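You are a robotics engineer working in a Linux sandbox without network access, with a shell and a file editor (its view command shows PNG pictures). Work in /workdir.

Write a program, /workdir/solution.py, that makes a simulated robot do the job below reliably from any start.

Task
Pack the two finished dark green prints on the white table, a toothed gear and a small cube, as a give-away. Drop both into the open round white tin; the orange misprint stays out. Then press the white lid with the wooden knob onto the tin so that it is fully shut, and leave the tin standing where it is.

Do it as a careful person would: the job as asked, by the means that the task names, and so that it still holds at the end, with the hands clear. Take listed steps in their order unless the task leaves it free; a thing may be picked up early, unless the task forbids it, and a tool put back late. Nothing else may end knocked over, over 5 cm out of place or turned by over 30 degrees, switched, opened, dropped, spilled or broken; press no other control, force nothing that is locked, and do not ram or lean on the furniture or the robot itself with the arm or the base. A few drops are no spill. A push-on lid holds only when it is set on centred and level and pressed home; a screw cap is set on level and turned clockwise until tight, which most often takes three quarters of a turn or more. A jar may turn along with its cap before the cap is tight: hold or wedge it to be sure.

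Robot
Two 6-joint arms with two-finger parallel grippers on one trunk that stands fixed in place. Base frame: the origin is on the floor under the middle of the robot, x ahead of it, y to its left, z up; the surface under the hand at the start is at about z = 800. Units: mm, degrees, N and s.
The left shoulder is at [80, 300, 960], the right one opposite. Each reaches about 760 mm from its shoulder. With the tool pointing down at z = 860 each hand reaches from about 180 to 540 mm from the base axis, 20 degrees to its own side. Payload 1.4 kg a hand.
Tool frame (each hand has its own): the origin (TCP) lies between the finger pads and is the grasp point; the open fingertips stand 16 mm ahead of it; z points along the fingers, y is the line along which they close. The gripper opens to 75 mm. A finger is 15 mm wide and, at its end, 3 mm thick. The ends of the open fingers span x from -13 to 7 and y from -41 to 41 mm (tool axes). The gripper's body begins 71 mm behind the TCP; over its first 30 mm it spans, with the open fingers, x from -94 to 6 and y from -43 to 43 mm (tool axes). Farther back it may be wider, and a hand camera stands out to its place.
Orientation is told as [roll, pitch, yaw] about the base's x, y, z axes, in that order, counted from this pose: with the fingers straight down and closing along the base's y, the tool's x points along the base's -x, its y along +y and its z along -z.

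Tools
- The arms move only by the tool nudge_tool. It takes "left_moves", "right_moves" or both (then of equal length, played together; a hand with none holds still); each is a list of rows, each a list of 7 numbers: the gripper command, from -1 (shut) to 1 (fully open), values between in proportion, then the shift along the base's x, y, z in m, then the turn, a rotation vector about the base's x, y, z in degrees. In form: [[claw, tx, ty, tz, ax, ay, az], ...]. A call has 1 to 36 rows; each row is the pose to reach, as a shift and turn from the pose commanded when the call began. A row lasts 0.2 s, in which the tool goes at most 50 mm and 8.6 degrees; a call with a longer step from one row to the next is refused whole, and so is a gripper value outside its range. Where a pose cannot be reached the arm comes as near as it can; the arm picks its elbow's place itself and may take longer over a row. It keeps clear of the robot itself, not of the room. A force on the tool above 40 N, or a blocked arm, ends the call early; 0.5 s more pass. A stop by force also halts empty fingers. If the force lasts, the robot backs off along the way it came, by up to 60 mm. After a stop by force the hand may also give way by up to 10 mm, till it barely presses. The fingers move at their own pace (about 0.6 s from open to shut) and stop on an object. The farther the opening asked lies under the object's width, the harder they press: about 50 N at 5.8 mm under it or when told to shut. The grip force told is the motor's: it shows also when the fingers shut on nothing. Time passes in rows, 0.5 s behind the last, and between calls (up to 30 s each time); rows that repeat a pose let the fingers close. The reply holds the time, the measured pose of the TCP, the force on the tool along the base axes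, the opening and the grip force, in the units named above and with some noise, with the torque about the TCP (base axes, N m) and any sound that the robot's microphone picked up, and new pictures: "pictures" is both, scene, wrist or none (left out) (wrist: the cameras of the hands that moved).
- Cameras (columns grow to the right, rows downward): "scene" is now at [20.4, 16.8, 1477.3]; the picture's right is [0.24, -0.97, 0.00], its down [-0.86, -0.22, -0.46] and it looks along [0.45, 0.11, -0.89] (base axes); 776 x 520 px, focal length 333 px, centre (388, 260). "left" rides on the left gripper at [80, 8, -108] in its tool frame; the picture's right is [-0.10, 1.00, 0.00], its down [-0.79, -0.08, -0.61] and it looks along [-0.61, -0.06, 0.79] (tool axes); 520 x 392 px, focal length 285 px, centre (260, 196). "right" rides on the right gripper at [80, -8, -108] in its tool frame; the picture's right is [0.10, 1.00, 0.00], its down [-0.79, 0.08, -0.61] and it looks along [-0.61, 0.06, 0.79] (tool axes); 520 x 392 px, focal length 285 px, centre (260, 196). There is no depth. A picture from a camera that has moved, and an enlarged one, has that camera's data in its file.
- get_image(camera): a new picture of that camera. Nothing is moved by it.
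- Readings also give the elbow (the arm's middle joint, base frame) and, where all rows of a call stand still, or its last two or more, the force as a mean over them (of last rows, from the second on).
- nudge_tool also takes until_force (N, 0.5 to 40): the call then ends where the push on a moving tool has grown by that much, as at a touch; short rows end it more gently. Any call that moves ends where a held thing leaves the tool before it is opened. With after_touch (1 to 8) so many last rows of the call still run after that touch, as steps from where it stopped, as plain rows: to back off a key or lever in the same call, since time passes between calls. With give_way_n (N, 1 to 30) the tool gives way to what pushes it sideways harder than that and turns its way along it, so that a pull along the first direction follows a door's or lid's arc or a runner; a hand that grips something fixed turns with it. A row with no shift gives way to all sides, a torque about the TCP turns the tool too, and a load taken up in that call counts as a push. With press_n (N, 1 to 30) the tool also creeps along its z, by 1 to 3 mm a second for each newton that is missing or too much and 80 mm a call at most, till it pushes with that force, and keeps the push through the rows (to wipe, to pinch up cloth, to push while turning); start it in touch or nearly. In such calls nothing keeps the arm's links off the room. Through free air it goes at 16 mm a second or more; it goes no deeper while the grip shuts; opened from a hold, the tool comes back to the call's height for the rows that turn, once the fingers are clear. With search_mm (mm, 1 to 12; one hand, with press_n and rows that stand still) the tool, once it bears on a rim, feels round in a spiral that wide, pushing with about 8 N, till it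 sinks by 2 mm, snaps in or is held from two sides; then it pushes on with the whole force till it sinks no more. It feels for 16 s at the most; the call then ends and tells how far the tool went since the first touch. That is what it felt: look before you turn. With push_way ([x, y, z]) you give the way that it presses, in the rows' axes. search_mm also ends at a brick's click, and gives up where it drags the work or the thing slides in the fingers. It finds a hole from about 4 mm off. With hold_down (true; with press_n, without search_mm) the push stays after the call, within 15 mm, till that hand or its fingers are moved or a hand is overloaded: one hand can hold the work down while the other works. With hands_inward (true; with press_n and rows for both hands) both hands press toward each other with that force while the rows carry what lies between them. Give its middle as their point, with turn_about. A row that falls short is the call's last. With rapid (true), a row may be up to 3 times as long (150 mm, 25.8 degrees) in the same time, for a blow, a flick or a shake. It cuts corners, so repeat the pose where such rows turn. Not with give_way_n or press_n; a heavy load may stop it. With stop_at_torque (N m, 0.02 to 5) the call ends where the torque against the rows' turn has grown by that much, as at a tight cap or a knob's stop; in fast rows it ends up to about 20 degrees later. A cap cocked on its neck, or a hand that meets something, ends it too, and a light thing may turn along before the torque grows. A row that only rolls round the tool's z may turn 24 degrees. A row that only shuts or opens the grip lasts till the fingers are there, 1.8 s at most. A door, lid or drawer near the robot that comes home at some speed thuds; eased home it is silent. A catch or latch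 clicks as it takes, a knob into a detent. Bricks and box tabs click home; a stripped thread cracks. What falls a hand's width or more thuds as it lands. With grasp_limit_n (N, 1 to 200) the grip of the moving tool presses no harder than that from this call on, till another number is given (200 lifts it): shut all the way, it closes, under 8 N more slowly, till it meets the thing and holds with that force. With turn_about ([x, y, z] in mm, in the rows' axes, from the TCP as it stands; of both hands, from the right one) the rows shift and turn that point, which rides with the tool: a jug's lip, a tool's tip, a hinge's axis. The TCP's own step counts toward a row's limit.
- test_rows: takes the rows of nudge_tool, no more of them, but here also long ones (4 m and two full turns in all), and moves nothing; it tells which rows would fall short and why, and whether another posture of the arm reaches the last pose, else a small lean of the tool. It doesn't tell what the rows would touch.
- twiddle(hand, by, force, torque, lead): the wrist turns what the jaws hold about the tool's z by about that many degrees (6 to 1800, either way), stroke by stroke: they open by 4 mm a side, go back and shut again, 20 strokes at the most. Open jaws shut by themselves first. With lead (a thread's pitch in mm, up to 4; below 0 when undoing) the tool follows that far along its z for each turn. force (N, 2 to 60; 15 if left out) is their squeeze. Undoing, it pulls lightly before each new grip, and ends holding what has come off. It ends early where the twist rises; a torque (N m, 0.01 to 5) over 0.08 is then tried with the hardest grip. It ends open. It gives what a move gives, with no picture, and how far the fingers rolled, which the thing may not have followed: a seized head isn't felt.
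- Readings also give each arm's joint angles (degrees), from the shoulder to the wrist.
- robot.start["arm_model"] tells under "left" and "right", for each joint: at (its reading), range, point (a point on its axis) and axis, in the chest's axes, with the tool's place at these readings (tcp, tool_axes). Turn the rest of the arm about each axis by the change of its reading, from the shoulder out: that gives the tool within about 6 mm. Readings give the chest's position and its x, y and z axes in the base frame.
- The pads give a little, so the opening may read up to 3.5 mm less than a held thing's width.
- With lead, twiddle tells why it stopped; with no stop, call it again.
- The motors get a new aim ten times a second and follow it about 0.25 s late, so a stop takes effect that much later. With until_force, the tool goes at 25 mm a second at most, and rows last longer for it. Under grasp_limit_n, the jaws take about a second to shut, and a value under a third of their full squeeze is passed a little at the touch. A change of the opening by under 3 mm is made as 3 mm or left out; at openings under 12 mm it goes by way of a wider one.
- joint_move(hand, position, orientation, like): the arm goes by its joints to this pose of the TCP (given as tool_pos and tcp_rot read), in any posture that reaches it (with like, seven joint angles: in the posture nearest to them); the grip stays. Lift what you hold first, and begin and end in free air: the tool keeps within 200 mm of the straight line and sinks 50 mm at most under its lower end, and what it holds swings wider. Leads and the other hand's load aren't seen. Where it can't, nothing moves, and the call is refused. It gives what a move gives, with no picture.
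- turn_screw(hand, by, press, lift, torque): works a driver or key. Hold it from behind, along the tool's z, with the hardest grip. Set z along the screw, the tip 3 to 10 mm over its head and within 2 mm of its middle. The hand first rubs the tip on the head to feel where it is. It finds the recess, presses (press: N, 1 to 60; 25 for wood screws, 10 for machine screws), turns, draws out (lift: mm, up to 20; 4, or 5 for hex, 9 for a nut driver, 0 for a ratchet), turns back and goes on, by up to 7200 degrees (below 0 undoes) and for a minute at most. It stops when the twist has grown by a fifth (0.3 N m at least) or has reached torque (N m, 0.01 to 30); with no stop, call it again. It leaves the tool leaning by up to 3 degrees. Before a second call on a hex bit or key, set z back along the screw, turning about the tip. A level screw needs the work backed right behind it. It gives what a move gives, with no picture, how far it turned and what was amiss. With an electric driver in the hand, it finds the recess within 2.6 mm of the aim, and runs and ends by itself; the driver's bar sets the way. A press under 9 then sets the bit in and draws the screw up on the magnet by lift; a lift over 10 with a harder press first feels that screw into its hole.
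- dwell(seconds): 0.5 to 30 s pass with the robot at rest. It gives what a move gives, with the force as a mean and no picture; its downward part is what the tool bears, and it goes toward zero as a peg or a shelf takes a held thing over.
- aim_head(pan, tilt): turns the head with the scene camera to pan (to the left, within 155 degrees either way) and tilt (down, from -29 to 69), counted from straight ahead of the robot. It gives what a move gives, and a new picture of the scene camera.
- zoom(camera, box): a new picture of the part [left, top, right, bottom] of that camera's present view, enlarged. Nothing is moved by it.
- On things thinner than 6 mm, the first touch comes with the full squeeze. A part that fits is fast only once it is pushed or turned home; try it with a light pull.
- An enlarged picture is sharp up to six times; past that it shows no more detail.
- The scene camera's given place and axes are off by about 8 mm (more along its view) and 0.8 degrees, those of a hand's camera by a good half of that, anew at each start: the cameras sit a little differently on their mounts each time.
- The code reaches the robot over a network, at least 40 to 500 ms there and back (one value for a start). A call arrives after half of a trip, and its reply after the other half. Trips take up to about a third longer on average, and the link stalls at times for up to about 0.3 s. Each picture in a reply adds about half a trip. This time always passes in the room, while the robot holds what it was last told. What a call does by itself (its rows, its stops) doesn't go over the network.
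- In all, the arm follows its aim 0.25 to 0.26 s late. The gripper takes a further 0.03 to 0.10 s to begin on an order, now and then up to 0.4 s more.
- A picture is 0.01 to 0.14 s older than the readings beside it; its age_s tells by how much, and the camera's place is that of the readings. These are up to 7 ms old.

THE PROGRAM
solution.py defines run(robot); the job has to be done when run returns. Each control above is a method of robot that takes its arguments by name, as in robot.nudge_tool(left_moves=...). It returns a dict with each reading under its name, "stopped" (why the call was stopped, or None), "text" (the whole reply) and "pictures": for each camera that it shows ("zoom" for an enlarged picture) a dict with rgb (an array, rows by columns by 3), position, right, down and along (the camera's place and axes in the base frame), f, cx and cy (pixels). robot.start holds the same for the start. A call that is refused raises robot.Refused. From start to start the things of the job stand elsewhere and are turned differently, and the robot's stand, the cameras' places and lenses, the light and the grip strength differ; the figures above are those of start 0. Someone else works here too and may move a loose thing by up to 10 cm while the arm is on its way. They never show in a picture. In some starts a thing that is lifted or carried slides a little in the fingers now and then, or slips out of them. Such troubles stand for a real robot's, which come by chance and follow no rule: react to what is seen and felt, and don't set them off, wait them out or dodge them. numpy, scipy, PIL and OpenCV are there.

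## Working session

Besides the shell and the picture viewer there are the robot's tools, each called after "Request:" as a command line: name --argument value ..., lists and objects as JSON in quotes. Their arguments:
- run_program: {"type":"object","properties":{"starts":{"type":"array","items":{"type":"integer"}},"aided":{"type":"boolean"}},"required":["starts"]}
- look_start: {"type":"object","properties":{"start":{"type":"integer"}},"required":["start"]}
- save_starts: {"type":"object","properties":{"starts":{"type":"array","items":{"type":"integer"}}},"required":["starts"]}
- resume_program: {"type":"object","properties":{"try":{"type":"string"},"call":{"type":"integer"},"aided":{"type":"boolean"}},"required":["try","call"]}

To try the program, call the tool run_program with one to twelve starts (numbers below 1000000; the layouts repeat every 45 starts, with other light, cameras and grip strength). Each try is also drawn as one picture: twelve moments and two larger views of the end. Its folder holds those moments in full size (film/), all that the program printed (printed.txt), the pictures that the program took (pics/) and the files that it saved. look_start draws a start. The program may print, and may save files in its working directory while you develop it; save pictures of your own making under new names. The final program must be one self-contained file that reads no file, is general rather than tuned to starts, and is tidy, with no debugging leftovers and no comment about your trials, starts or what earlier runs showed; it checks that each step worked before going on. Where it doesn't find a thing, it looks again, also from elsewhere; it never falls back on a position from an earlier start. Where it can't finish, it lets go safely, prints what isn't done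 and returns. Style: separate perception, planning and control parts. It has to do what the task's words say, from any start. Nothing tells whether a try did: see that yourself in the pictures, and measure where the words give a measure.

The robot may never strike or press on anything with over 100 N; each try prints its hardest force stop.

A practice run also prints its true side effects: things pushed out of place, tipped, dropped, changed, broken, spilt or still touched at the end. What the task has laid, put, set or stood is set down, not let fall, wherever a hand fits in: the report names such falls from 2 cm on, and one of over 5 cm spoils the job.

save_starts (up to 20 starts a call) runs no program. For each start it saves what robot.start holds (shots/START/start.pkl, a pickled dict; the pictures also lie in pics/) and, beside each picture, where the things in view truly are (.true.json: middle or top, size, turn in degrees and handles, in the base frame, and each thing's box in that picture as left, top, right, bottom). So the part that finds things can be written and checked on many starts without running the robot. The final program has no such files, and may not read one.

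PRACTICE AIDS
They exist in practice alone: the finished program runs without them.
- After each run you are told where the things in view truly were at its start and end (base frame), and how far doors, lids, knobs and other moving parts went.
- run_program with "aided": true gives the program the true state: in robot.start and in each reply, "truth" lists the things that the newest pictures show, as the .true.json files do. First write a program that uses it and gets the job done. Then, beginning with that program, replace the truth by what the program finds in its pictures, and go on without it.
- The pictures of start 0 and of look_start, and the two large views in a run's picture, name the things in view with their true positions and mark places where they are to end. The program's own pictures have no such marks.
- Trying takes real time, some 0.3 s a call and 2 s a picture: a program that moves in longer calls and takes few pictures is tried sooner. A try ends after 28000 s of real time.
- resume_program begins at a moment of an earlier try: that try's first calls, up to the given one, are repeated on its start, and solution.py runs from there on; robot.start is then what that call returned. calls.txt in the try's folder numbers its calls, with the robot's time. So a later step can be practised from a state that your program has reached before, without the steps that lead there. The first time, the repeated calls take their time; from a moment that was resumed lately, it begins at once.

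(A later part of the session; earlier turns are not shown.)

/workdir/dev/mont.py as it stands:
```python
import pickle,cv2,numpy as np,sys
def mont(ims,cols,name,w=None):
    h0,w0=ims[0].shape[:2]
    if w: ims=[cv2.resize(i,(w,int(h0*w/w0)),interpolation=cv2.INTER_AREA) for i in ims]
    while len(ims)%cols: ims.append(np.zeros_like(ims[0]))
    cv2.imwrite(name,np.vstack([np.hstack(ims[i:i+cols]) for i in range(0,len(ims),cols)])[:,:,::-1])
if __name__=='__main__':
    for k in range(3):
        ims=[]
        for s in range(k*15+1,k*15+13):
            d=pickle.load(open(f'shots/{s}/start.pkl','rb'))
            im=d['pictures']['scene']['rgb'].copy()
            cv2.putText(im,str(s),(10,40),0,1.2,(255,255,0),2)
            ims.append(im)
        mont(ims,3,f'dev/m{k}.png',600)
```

View /workdir/dev/m0.png

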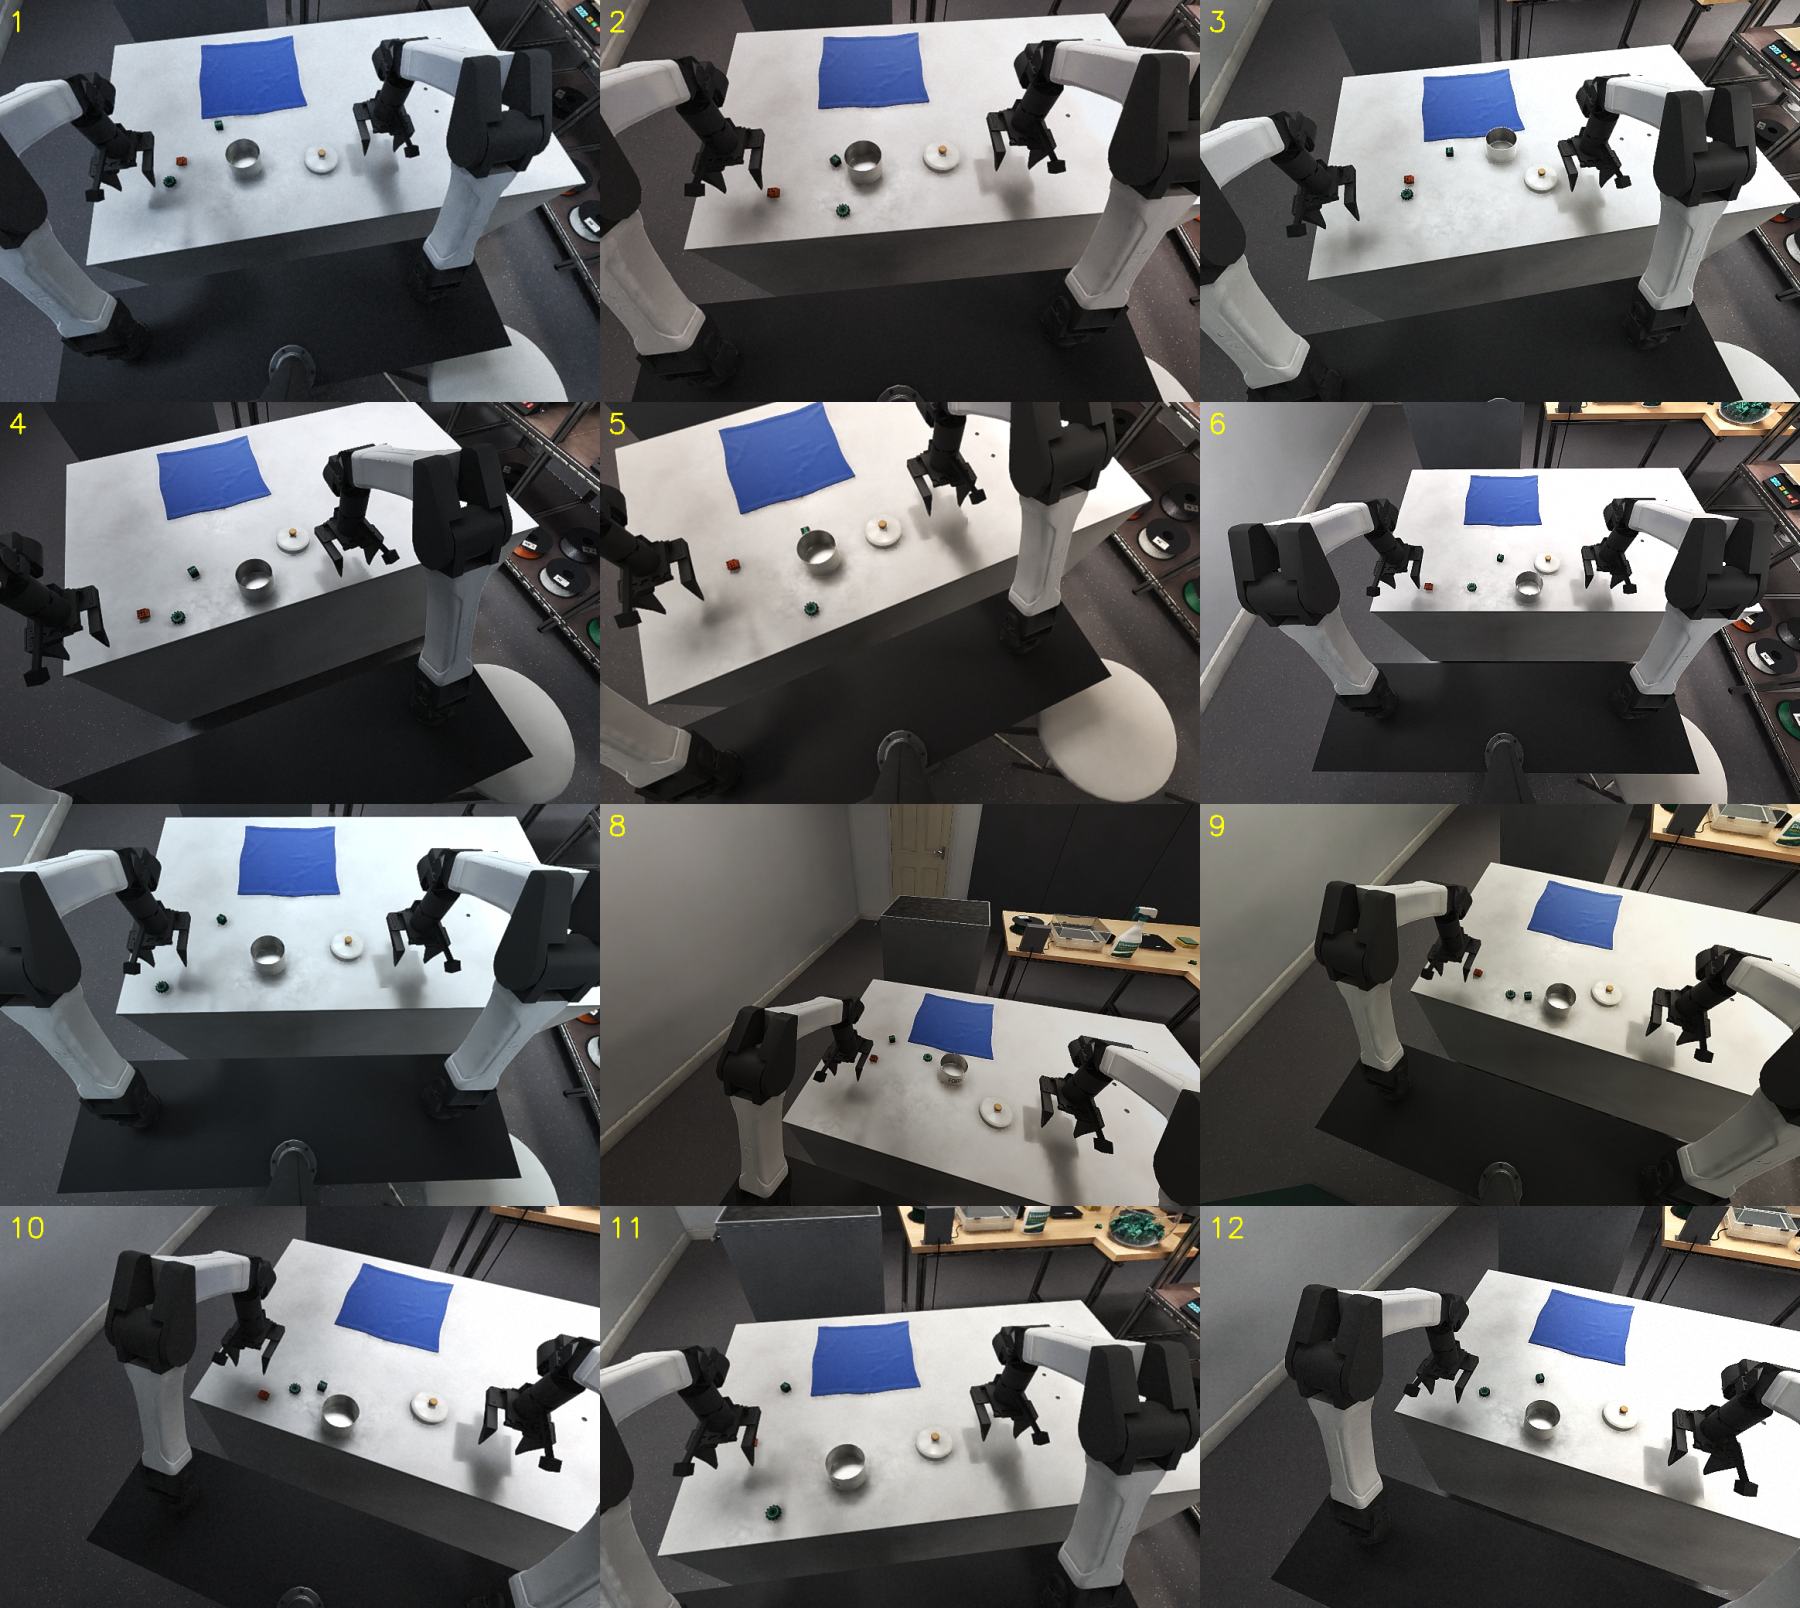

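View /workdir/dev/m2.png

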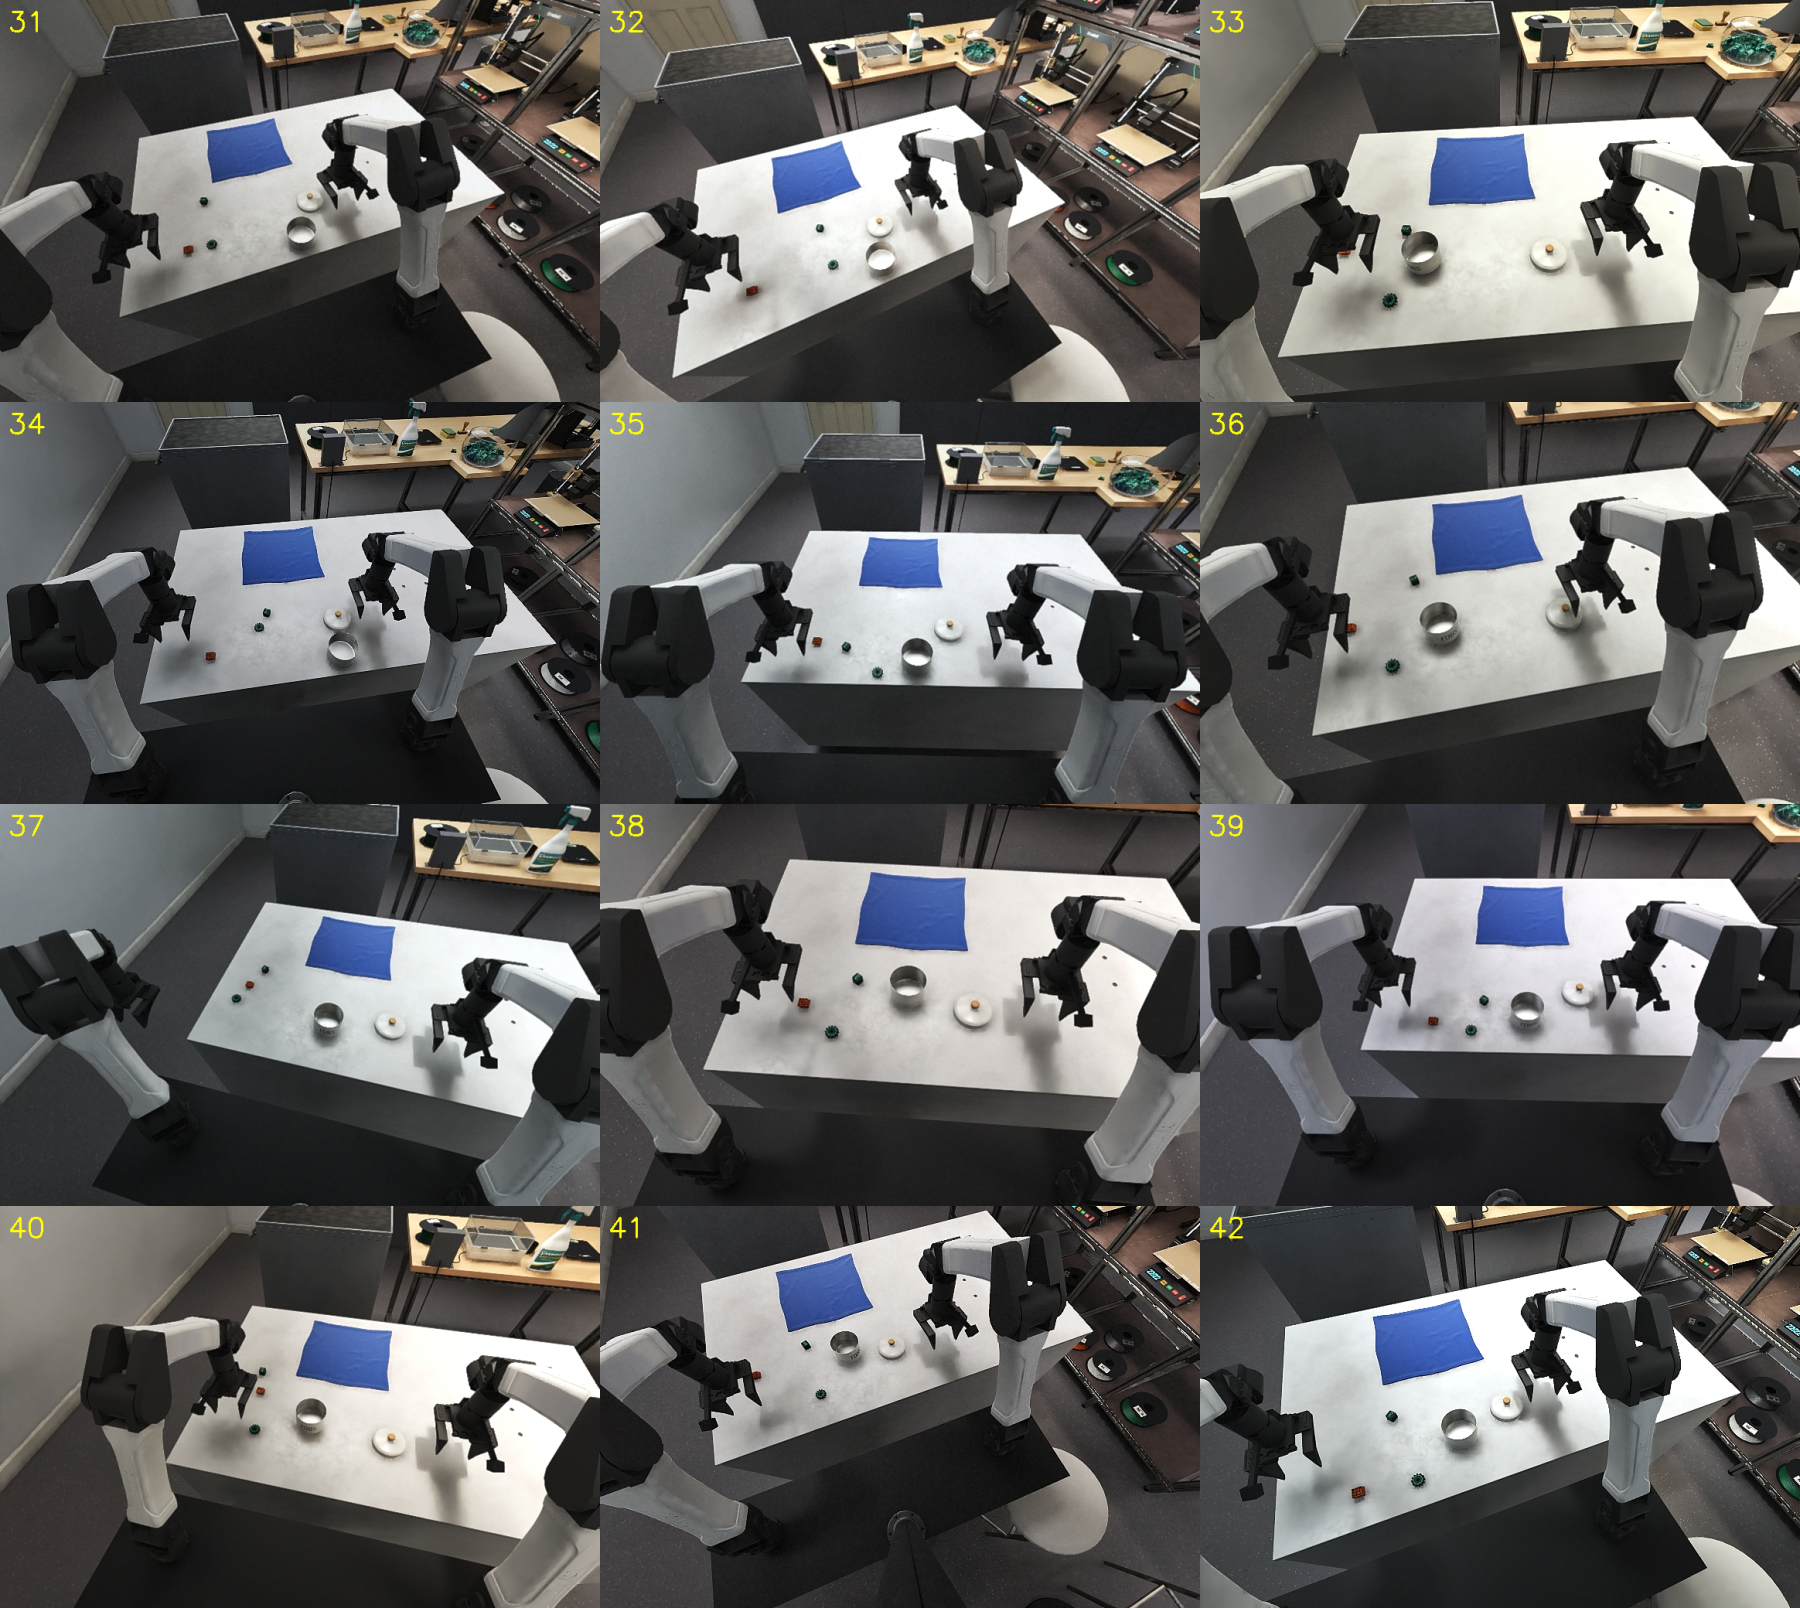

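```bash
cd /workdir; cat > solution.py <<'E'
import numpy as np, pickle
def proj(p,X):
    d=np.array(X,float)-p['position']
    z=d@p['along']
    return p['cx']+p['f']*(d@p['right'])/z, p['cy']+p['f']*(d@p['down'])/z
def run(robot):
    s=robot.start
    print(s['truth'])
    r=robot.aim_head(pan=0,tilt=55)
    print(r['text']); print(r.keys())
    sc=r['pictures']['scene']
    T={t['name']:t for t in r['truth']} if isinstance(r['truth'],list) else {t['name']:t for t in r['truth']['things']}
    for n,t in T.items():
        u,v=proj(sc,t['centre'])
        z=robot.zoom(camera='scene',box=[int(u-60),int(v-40),int(u+60),int(v+40)])
        print(n,{k:(v if k!='rgb' else v.shape) for k,v in z['pictures']['zoom'].items()})
    print(z['text'])
    u,v=proj(sc,s['right_tool_pos'])
    z=robot.zoom(camera='scene',box=[int(u-90),int(v-90),int(u+90),int(v+30)])
    u,v=proj(sc,s['left_tool_pos'])
    z=robot.zoom(camera='scene',box=[int(u-90),int(v-90),int(u+90),int(v+30)])
    rows=[[1,0.0,0.014*i,0,0,0,0] for i in range(1,11)]
    r=robot.nudge_tool(right_moves=rows,pictures='both')
    print(r['text'])
    r=robot.dwell(seconds=1)
    print(r['text'])
    z=robot.zoom(camera='right',box=[130,100,390,296])
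    print({k:(v if k!='rgb' else v.shape) for k,v in z['pictures']['zoom'].items()})
    r=robot.nudge_tool(right_moves=[[-1,0,0,0,0,0,0]],left_moves=[[0,0,0,0,0,0,0]],pictures='both')
    print(r['text'])
    r=robot.test_rows(left_moves=[[0,0.32,-0.24,-0.07,0,0,0]])
    print(r)
E
```

```text
(no output)
```

Request:
run_program --starts '[0]' --aided true

```text
start 0: the program ran to its end; ended at 9 s after 13 calls; force stops 0; side effects: none; picture: runs/004_start0/film.png
truly, at the start (base frame, mm): printed gear middle [382.0, 347.0, 805.0], turned 19.0 degrees; gift tin middle [477.0, -11.0, 830.0], turned -15.0 degrees; test block middle [599.0, 91.0, 810.0], turned 126.0 degrees; misprinted test block middle [499.0, 320.0, 807.0], turned 90.0 degrees; lid middle [440.0, -160.0, 822.0], turned 90.0 degrees
truly, at the end (base frame, mm): printed gear middle [382.0, 347.0, 805.0], turned 19.0 degrees; gift tin middle [477.0, -11.0, 830.0], turned -15.0 degrees; test block middle [599.0, 91.0, 810.0], turned 126.0 degrees; lid middle [440.0, -160.0, 822.0], turned 90.0 degrees; misprinted test block middle [499.0, 320.0, 807.0], turned 90.0 degrees; microfibre cloth middle [799.0, 1.0, 803.0], its own corners [[965.0, -169.0, 803.0], [967.0, 155.0, 804.0], [644.0, 163.0, 803.0], [642.0, -160.0, 805.0]], 100% lying open
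6154]), 'along': array([ 0.6117,  0.0664, -0.7883]), 'f': 569.5, 'cx': 260.0, 'cy': 192.0, 'age_s': 0.103, 'rgb': (392, 520, 3)}
time: 8.3
left_tool_pos: [399.4, 298.2, 884.7]
left_tcp_rot: [-0.3, -0.5, -0.5]
left_contact_force: [0.1, 1.0, -0.4]
left_mean force: [-0.11, 0.04, 0.18]
left_torque: [0.01, -0.01, 0.03]
left_gripper_width: 37.9
left_gripper_force: 0.1
left_joint angles: [0.2, 26.8, 0.0, 93.1, 59.6, 89.7, -0.3]
left_elbow: [199.1, 299.9, 1195.9]
right_tool_pos: [396.4, -159.7, 885.9]
right_tcp_rot: [0.0, -0.2, 0.6]
right_contact_force: [-2.2, -1.2, 0.3]
right_mean force: [-3.07, -1.4, -0.25]
right_torque: [0.06, 0.01, 0.04]
right_gripper_width: 0.0
right_gripper_force: 37.1
right_joint angles: [20.4, 31.9, 0.0, 85.1, 62.8, 90.1, 19.7]
right_elbow: [208.9, -244.0, 1184.0]
left joints allow a turn about the tool's z of: [120.0, -120.0]
right joints allow a turn about the tool's z of: [100.0, -140.0]
chest position: [0.0, -0.3, 960.1]
chest axes: [[1.0, 0.0, 0.0], [0.0, 1.0, 0.0], [0.0, 0.0, 1.0]]
head pan, tilt: [0.1, 55.1]
{'stopped': None, 'text': 'left hand would fall short: row 1 (row 1: joint 4 at its end (1 is at the shoulder); short by 244.0 mm and 0.0 degrees; no clear posture reaches the last pose from here)', 'left hand would fall short': 'row 1 (row 1: joint 4 at its end (1 is at the shoulder); short by 244.0 mm and 0.0 degrees; no clear posture reaches the last pose from here)', 'truth': [{'name': 'printed gear', 'centre': [382.0, 347.0, 805.0], 'size': [33.0, 31.0, 11.0], 'yaw': 19.0, 'tilt': 0, 'foot_top_z': [800.0, 811.0]}, {'name': 'gift tin', 'centre': [477.0, -11.0, 830.0], 'size': [91.0, 91.0, 60.0], 'yaw': -15.0, 'tilt': 0, 'foot_top_z': [800.0, 860.0]}, {'name': 'test block', 'centre': [599.0, 91.0, 810.0], 'size': [22.0, 22.0, 20.0], 'yaw':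 126.0, 'tilt': 0, 'foot_top_z': [800.0, 820.0]}, {'name': 'lid', 'centre': [440.0, -160.0, 822.0], 'size': [96.0, 96.0, 44.0], 'yaw': 90.0, 'tilt': 0, 'foot_top_z': [800.0, 844.0], 'handles': [[440.0, -160.0, 839.0]]}, {'name': 'misprinted test block', 'centre': [499.0, 320.0, 807.0], 'size': [26.0, 24.0, 15.0], 'yaw': 90.0, 'tilt': 0, 'foot_top_z': [800.0, 815.0]}, {'name': 'microfibre cloth', 'centre': [799.0, 1.0, 803.0], 'corners': [[644.0, 163.0, 803.0], [642.0, -160.0, 805.0], [965.0, -169.0, 803.0], [967.0, 155.0, 804.0]], 'top_z': 806.0, 'own_corners': [[965.0, -169.0, 803.0], [967.0, 155.0, 804.0], [644.0, 163.0, 803.0], [642.0, -160.0, 805.0]], 'lies_open': 1.0}], 'pictures': {}}
```

```bash
cd /workdir; ls -R runs/004_start0 | head -60; cat runs/004_start0/calls.txt; grep -v "^{'stopped" runs/004_start0/printed.txt | cut -c1-420 | sed -n '2,75p' | grep -v left_; python3 - <<'E'
import cv2,glob,sys
sys.path.insert(0,'dev')
from mont import mont
fs=sorted(glob.glob('runs/004_start0/pics/*zoom*.png'))
print([(f,cv2.imread(f).shape) for f in fs])
E
```

```text
runs/004_start0:
calls.txt
film
film.png
pics
printed.txt
solution.py

runs/004_start0/film:
00_0s.png
01_0s.png
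02_1s.png
03_1s.png
04_1s.png
05_5s.png
06_5s.png
07_8s.png
08_8s.png
09_8s.png
10_9s.png
11_9s.png

runs/004_start0/pics:
000_left.json
000_left.png
000_right.json
000_right.png
000_scene.json
000_scene.png
001_scene.json
001_scene.png
002_zoom.json
002_zoom.png
003_zoom.json
003_zoom.png
004_zoom.json
004_zoom.png
005_zoom.json
005_zoom.png
006_zoom.json
006_zoom.png
007_zoom.json
007_zoom.png
008_zoom.json
008_zoom.png
009_right.json
009_right.png
009_scene.json
009_scene.png
011_zoom.json
011_zoom.png
012_left.json
012_left.png
012_right.json
012_right.png
012_scene.json
012_scene.png
1 1.2 s aim_head
2 1.4 s zoom
3 1.6 s zoom
4 1.8 s zoom
5 1.9 s zoom
6 2.1 s zoom
7 2.3 s zoom
8 2.5 s zoom
9 5.2 s nudge_tool
10 6.9 s dwell
11 7.0 s zoom
12 8.3 s nudge_tool
13 8.6 s test_rows
time: 1.2
right_tool_pos: [396.6, -299.8, 884.3]
right_tcp_rot: [-0.4, 0.1, 0.5]
right_contact_force: [-0.2, 0.0, 0.4]
right_torque: [0.0, 0.01, -0.01]
right_gripper_width: 75.0
right_gripper_force: 0.0
right_joint angles: [0.3, 26.8, 0.0, 93.4, 59.9, 90.4, -0.2]
right_elbow: [199.1, -298.9, 1195.9]
chest position: [0.0, -0.3, 960.1]
chest axes: [[1.0, 0.0, 0.0], [0.0, 1.0, 0.0], [0.0, 0.0, 1.0]]
head pan, tilt: [0.1, 55.1]
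printed gear {'position': array([3.2000e+01, 1.0000e-01, 1.4869e+03]), 'right': array([ 0.0012, -1.    ,  0.    ]), 'down': array([-0.8199, -0.001 , -0.5725]), 'along': array([ 5.725e-01,  7.000e-04, -8.199e-01]), 'f': 2150.7, 'cx': 1370.9, 'cy': -31.0, 'age_s': 0.114, 'rgb': (520, 776, 3)}
gift tin {'position': array([3.2000e+01, 1.0000e-01, 1.4869e+03]), 'right': array([ 0.0012, -1.    ,  0.    ]), 'down': array([-0.8199, -0.001 , -0.5725]), 'along': array([ 5.725e-01,  7.000e-04, -8.199e-01]), 'f': 2150.7, 'cx': 362.1, 'cy': 234.1, 'age_s': 0.128, 'rgb': (520, 776, 3)}
test block {'position': array([3.2000e+01, 1.0000e-01, 1.4869e+03]), 'right': array([ 0.0012, -1.    ,  0.    ]), 'down': array([-0.8199, -0.001 , -0.5725]), 'along': array([ 5.725e-01,  7.000e-04, -8.199e-01]), 'f': 2150.7, 'cx': 614.3, 'cy': 454.0, 'age_s': 0.131, 'rgb': (520, 776, 3)}
misprinted test block {'position': array([3.2000e+01, 1.0000e-01, 1.4869e+03]), 'right': array([ 0.0012, -1.    ,  0.    ]), 'down': array([-0.8199, -0.001 , -0.5725]), 'along': array([ 5.725e-01,  7.000e-04, -8.199e-01]), 'f': 2150.7, 'cx': 1222.2, 'cy': 247.1, 'age_s': 0.102, 'rgb': (520, 776, 3)}
lid {'position': array([3.2000e+01, 1.0000e-01, 1.4869e+03]), 'right': array([ 0.0012, -1.    ,  0.    ]), 'down': array([-0.8199, -0.001 , -0.5725]), 'along': array([ 5.725e-01,  7.000e-04, -8.199e-01]), 'f': 2150.7, 'cx': -51.7, 'cy': 137.1, 'age_s': 0.116, 'rgb': (520, 776, 3)}
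6.47 times; it has an f, cx and cy of its own
time: 5.2
right_tool_pos: [396.3, -160.0, 885.9]
right_tcp_rot: [0.1, -0.2, 0.6]
right_contact_force: [-6.9, -3.8, -0.9]
right_torque: [0.04, -0.04, 0.08]
right_gripper_width: 75.0
right_gripper_force: 0.0
right_joint angles: [20.3, 31.8, 0.0, 85.3, 62.7, 90.0, 19.7]
right_elbow: [209.1, -244.9, 1184.0]
right joints allow a turn about the tool's z of: [100.0, -140.0]
chest position: [0.0, -0.3, 960.1]
chest axes: [[1.0, 0.0, 0.0], [0.0, 1.0, 0.0], [0.0, 0.0, 1.0]]
head pan, tilt: [0.1, 55.1]
time: 6.9
right_tool_pos: [396.5, -159.9, 886.1]
right_tcp_rot: [0.1, -0.2, 0.6]
right_contact_force: [-5.3, -2.2, -1.3]
right_mean force: [-4.38, -2.36, -0.46]
right_torque: [0.05, -0.01, 0.01]
right_gripper_width: 75.0
right_gripper_force: 0.0
right_joint angles: [20.3, 31.8, 0.0, 85.3, 62.7, 90.0, 19.7]
right_elbow: [209.1, -244.9, 1184.0]
chest position: [0.0, -0.3, 960.1]
chest axes: [[1.0, 0.0, 0.0], [0.0, 1.0, 0.0], [0.0, 0.0, 1.0]]
head pan, tilt: [0.1, 55.1]
{'position': array([ 316.2, -169.7,  992.9]), 'right': array([-1.085e-01,  9.941e-01, -5.000e-04]), 'down': array([0.7835, 0.0858, 0.6154]), 'along': array([ 0.6117,  0.0664, -0.7883]), 'f': 569.5, 'cx': 260.0, 'cy': 192.0, 'age_s': 0.103, 'rgb': (392, 520, 3)}
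time: 8.3
[('runs/004_start0/pics/002_zoom.png', (520, 776, 3)), ('runs/004_start0/pics/003_zoom.png', (520, 776, 3)), ('runs/004_start0/pics/004_zoom.png', (520, 776, 3)), ('runs/004_start0/pics/005_zoom.png', (520, 776, 3)), ('runs/004_start0/pics/006_zoom.png', (520, 776, 3)), ('runs/004_start0/pics/007_zoom.png', (520, 776, 3)), ('runs/004_start0/pics/008_zoom.png', (520, 776, 3)), ('runs/004_start0/pics/011_zoom.png', (392, 520, 3))]
```

```bash
cd /workdir; cat > dev/m.py <<'E'
import sys,cv2,numpy as np,os
# usage: m.py out cols w files...
out,cols,w=sys.argv[1],int(sys.argv[2]),int(sys.argv[3])
ims=[]
for f in sys.argv[4:]:
    i=cv2.imread(f); h=int(w*392/520)
    s=min(w/i.shape[1],h/i.shape[0]); i=cv2.resize(i,None,fx=s,fy=s,interpolation=cv2.INTER_AREA)
    c=np.zeros((h,w,3),np.uint8); c[:i.shape[0],:i.shape[1]]=i[:h,:w]
    cv2.putText(c,os.path.basename(f)[:-4],(4,14),0,0.5,(0,255,255),1); ims.append(c)
while len(ims)%cols: ims.append(np.zeros_like(ims[0]))
cv2.imwrite(out,np.vstack([np.hstack(ims[i:i+cols]) for i in range(0,len(ims),cols)]))
E
P=runs/004_start0/pics; python3 dev/m.py dev/a.png 3 600 $P/002_zoom.png $P/003_zoom.png $P/004_zoom.png $P/006_zoom.png $P/007_zoom.png $P/008_zoom.png $P/009_right.png $P/012_right.png $P/012_left.png
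```

```text
(no output)
```

View /workdir/dev/a.png

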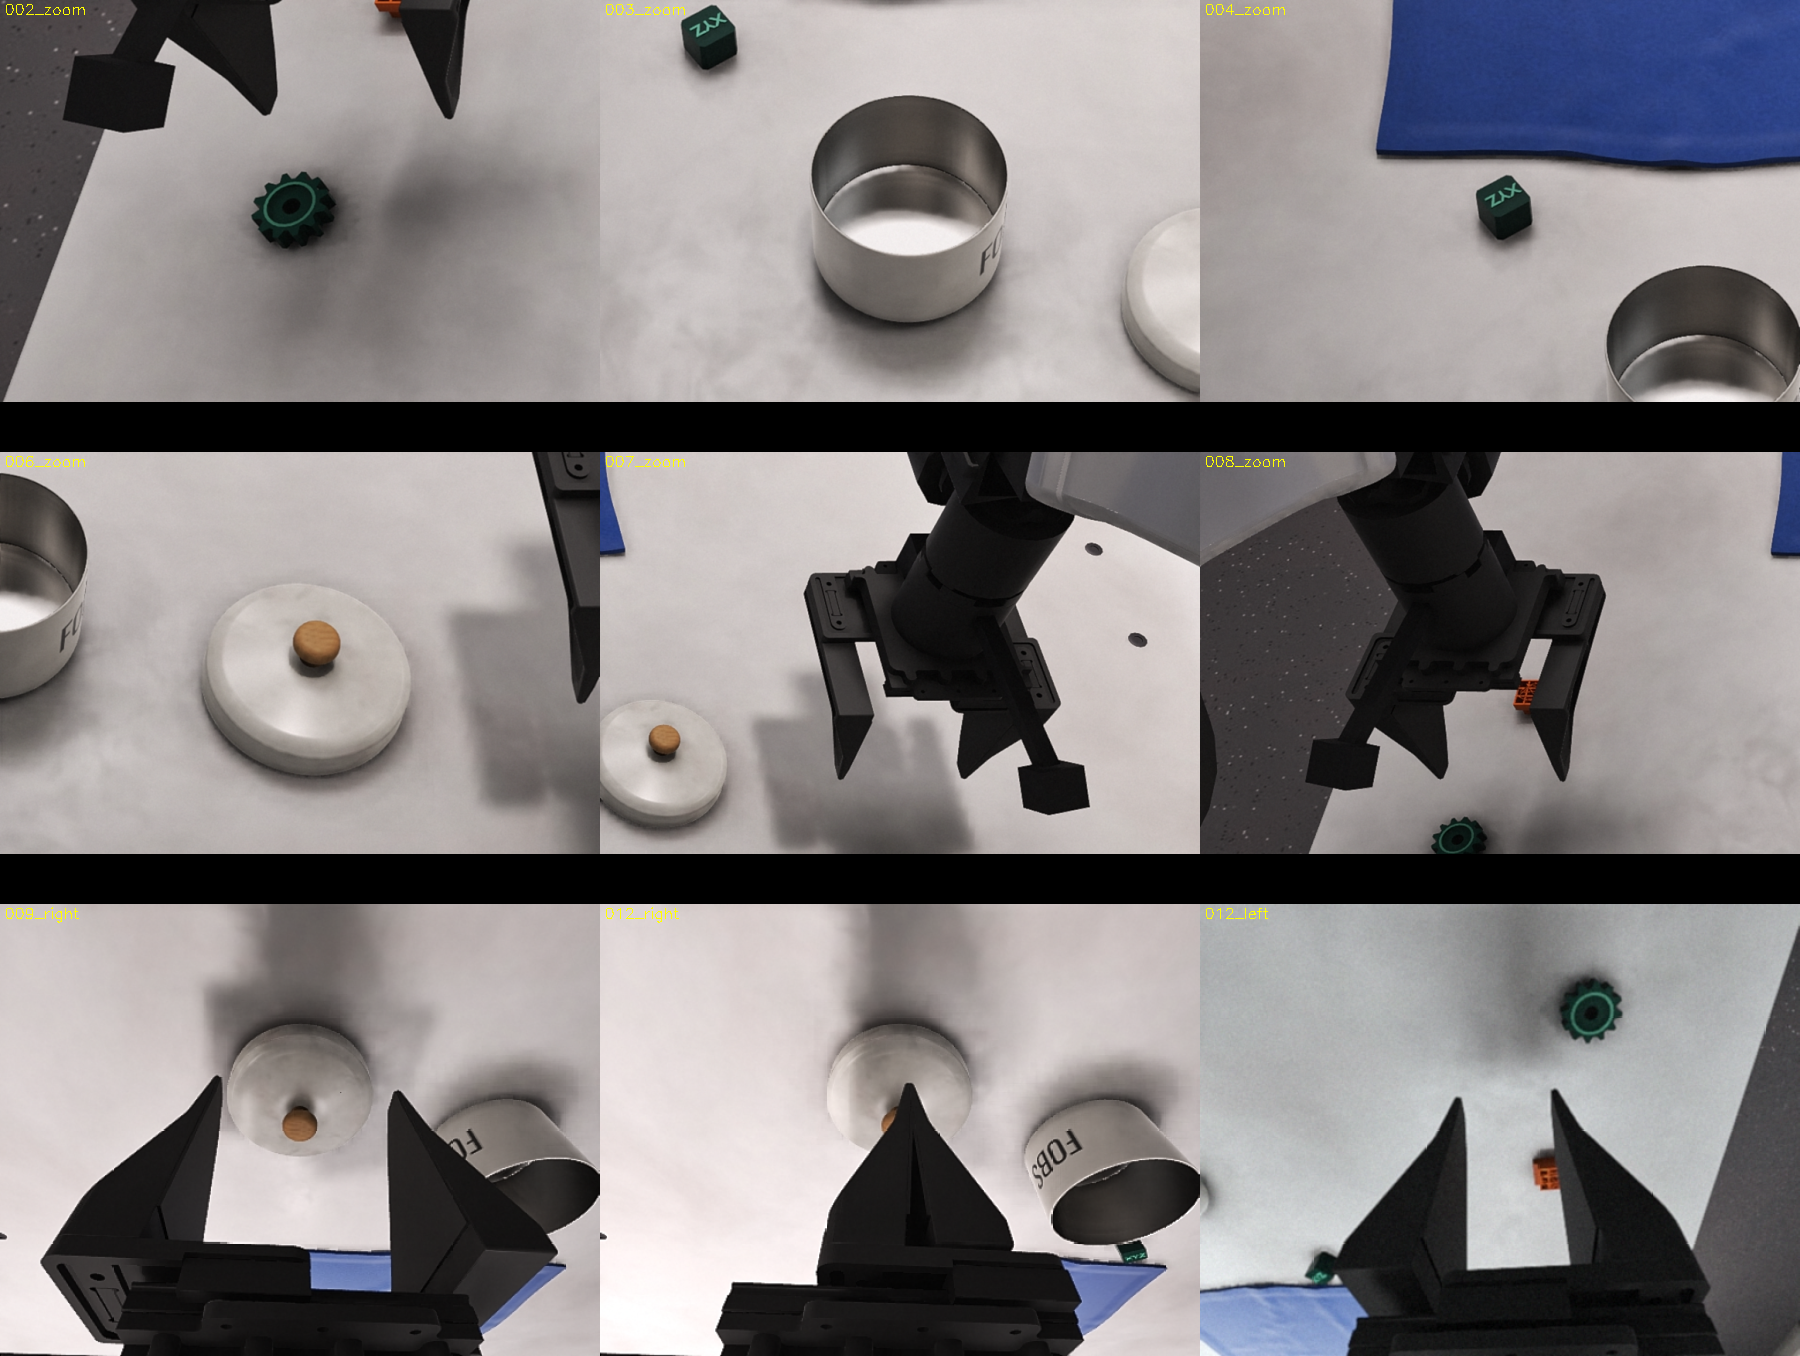

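```bash
cd /workdir; cat > dev/base.py <<'E'
import numpy as np, pickle, cv2
from scipy.spatial.transform import Rotation as Rot
R0=np.diag([-1.,1.,-1.])
def rv(v): return Rot.from_rotvec(np.asarray(v,float),degrees=True).as_matrix()
def rpy(a): return Rot.from_euler('xyz',a,degrees=True).as_matrix()@R0
def att(heading,lean,roll=0): return rv([0,0,heading])@rv([0,-lean,0])@rv([roll,0,0])@R0
def logR(R): return Rot.from_matrix(R).as_rotvec(degrees=True)
def proj(p,X):
    d=np.array(X,float)-p['position']
    z=d@p['along']
    return np.stack([p['cx']+p['f']*(d@p['right'])/z, p['cy']+p['f']*(d@p['down'])/z],-1)
class Rig:
    def __init__(s,robot):
        s.r=robot; s.last=robot.start; s.grip={'left':1.,'right':1.}; s.log=[]
    def pose(s,h): return np.array(s.last[h+'_tool_pos'],float), rpy(s.last[h+'_tcp_rot'])
    def rec(s,r,tag):
        if 'time' in r: s.last=r
        s.log.append((tag,{k:v for k,v in r.items() if k!='text'})); return r
    def shift(s,h,d,w=(0,0,0),grip=None,step=25,ang=6,hold=1,tag='',**kw):
        if grip is not None: s.grip[h]=grip
        d=np.array(d,float); w=np.array(w,float)
        n=int(min(35-hold,max(1,np.ceil(max(np.linalg.norm(d)/step,np.linalg.norm(w)/ang)))))
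        rows=[[s.grip[h],*(d*i/n/1000),*(w*i/n)] for i in range(1,n+1)]
        rows=[[float(x) for x in r] for r in rows+[rows[-1]]*hold]
        return s.rec(s.r.nudge_tool(**{h+'_moves':rows},**kw),tag)
    def goto(s,h,p,R,**kw):
        p0,Ra=s.pose(h)
        return s.shift(h,np.array(p)-p0,logR(R@Ra.T),**kw)
    def show(s,h,t=''):
        r=s.last
        print(t,r['time'],r[h+'_tool_pos'],r[h+'_tcp_rot'],'F',r[h+'_contact_force'],'w',r[h+'_gripper_width'],r[h+'_gripper_force'],'q',r[h+'_joint angles'],r['stopped'])
    def pic(s,c,tag=''):
        r=s.r.get_image(camera=c); s.log.append((tag,{**s.last,**r})); return r['pictures'][c]
    def zoom(s,c,box,tag=''):
        r=s.r.zoom(camera=c,box=[int(round(b)) for b in box]); s.log.append((tag,{**s.last,**r})); return r['pictures']['zoom']
    def truth(s): return {t['name']:t for t in s.last['truth']}
    def save(s): pickle.dump(s.log,open('log.pkl','wb'))
E
cat dev/base.py - > solution.py <<'E'
def run(robot):
    g=Rig(robot)
    sc=g.rec(robot.aim_head(pan=0,tilt=55),'scene')['pictures']['scene']
    T={t['name']:np.array(t['centre']) for t in robot.start['truth']}
    tin=T['gift tin']
    for n in ['gift tin','lid','printed gear','test block']:
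        u,v=proj(sc,T[n]); g.zoom('scene',[u-64,v-43,u+64,v+43],'scene '+n)
    g.shift('right',[0,0,50]); g.show('right')
    # small steps
    for d in [(1,0,0)]*4+[(-1,0,0)]*5+[(0,1,0)]*4+[(0,-1,0)]*4+[(0,0,1)]*4+[(0,0,-1)]*6:
        g.shift('right',d); g.show('right',d)
    for dp,hd,ln in [((-30,-30,90),30,0),((-60,-60,90),45,15),((-60,-60,90),45,30),((-90,-30,90),10,15),((-30,-90,90),80,15),((-90,-90,140),45,0),((-30,-30,140),45,15),((-60,-60,90),45,15)]:
        g.goto('right',tin+dp,att(hd,ln),pictures='wrist',tag='view'); g.show('right')
    # side view of the fingers
    g.goto('right',[420,-100,1000],att(90,0)); g.show('right')
    g.goto('left',[420,150,1020],att(-90,40),pictures='both'); g.show('left')
    u,v=proj(sc,g.pose('right')[0]+[0,40,60]); g.zoom('scene',[u-120,v-80,u+120,v+80])
    g.goto('right',[420,-20,1000],att(0,0)); g.show('right')
    g.pic('left')
    g.save()
E
```

```text
(no output)
```

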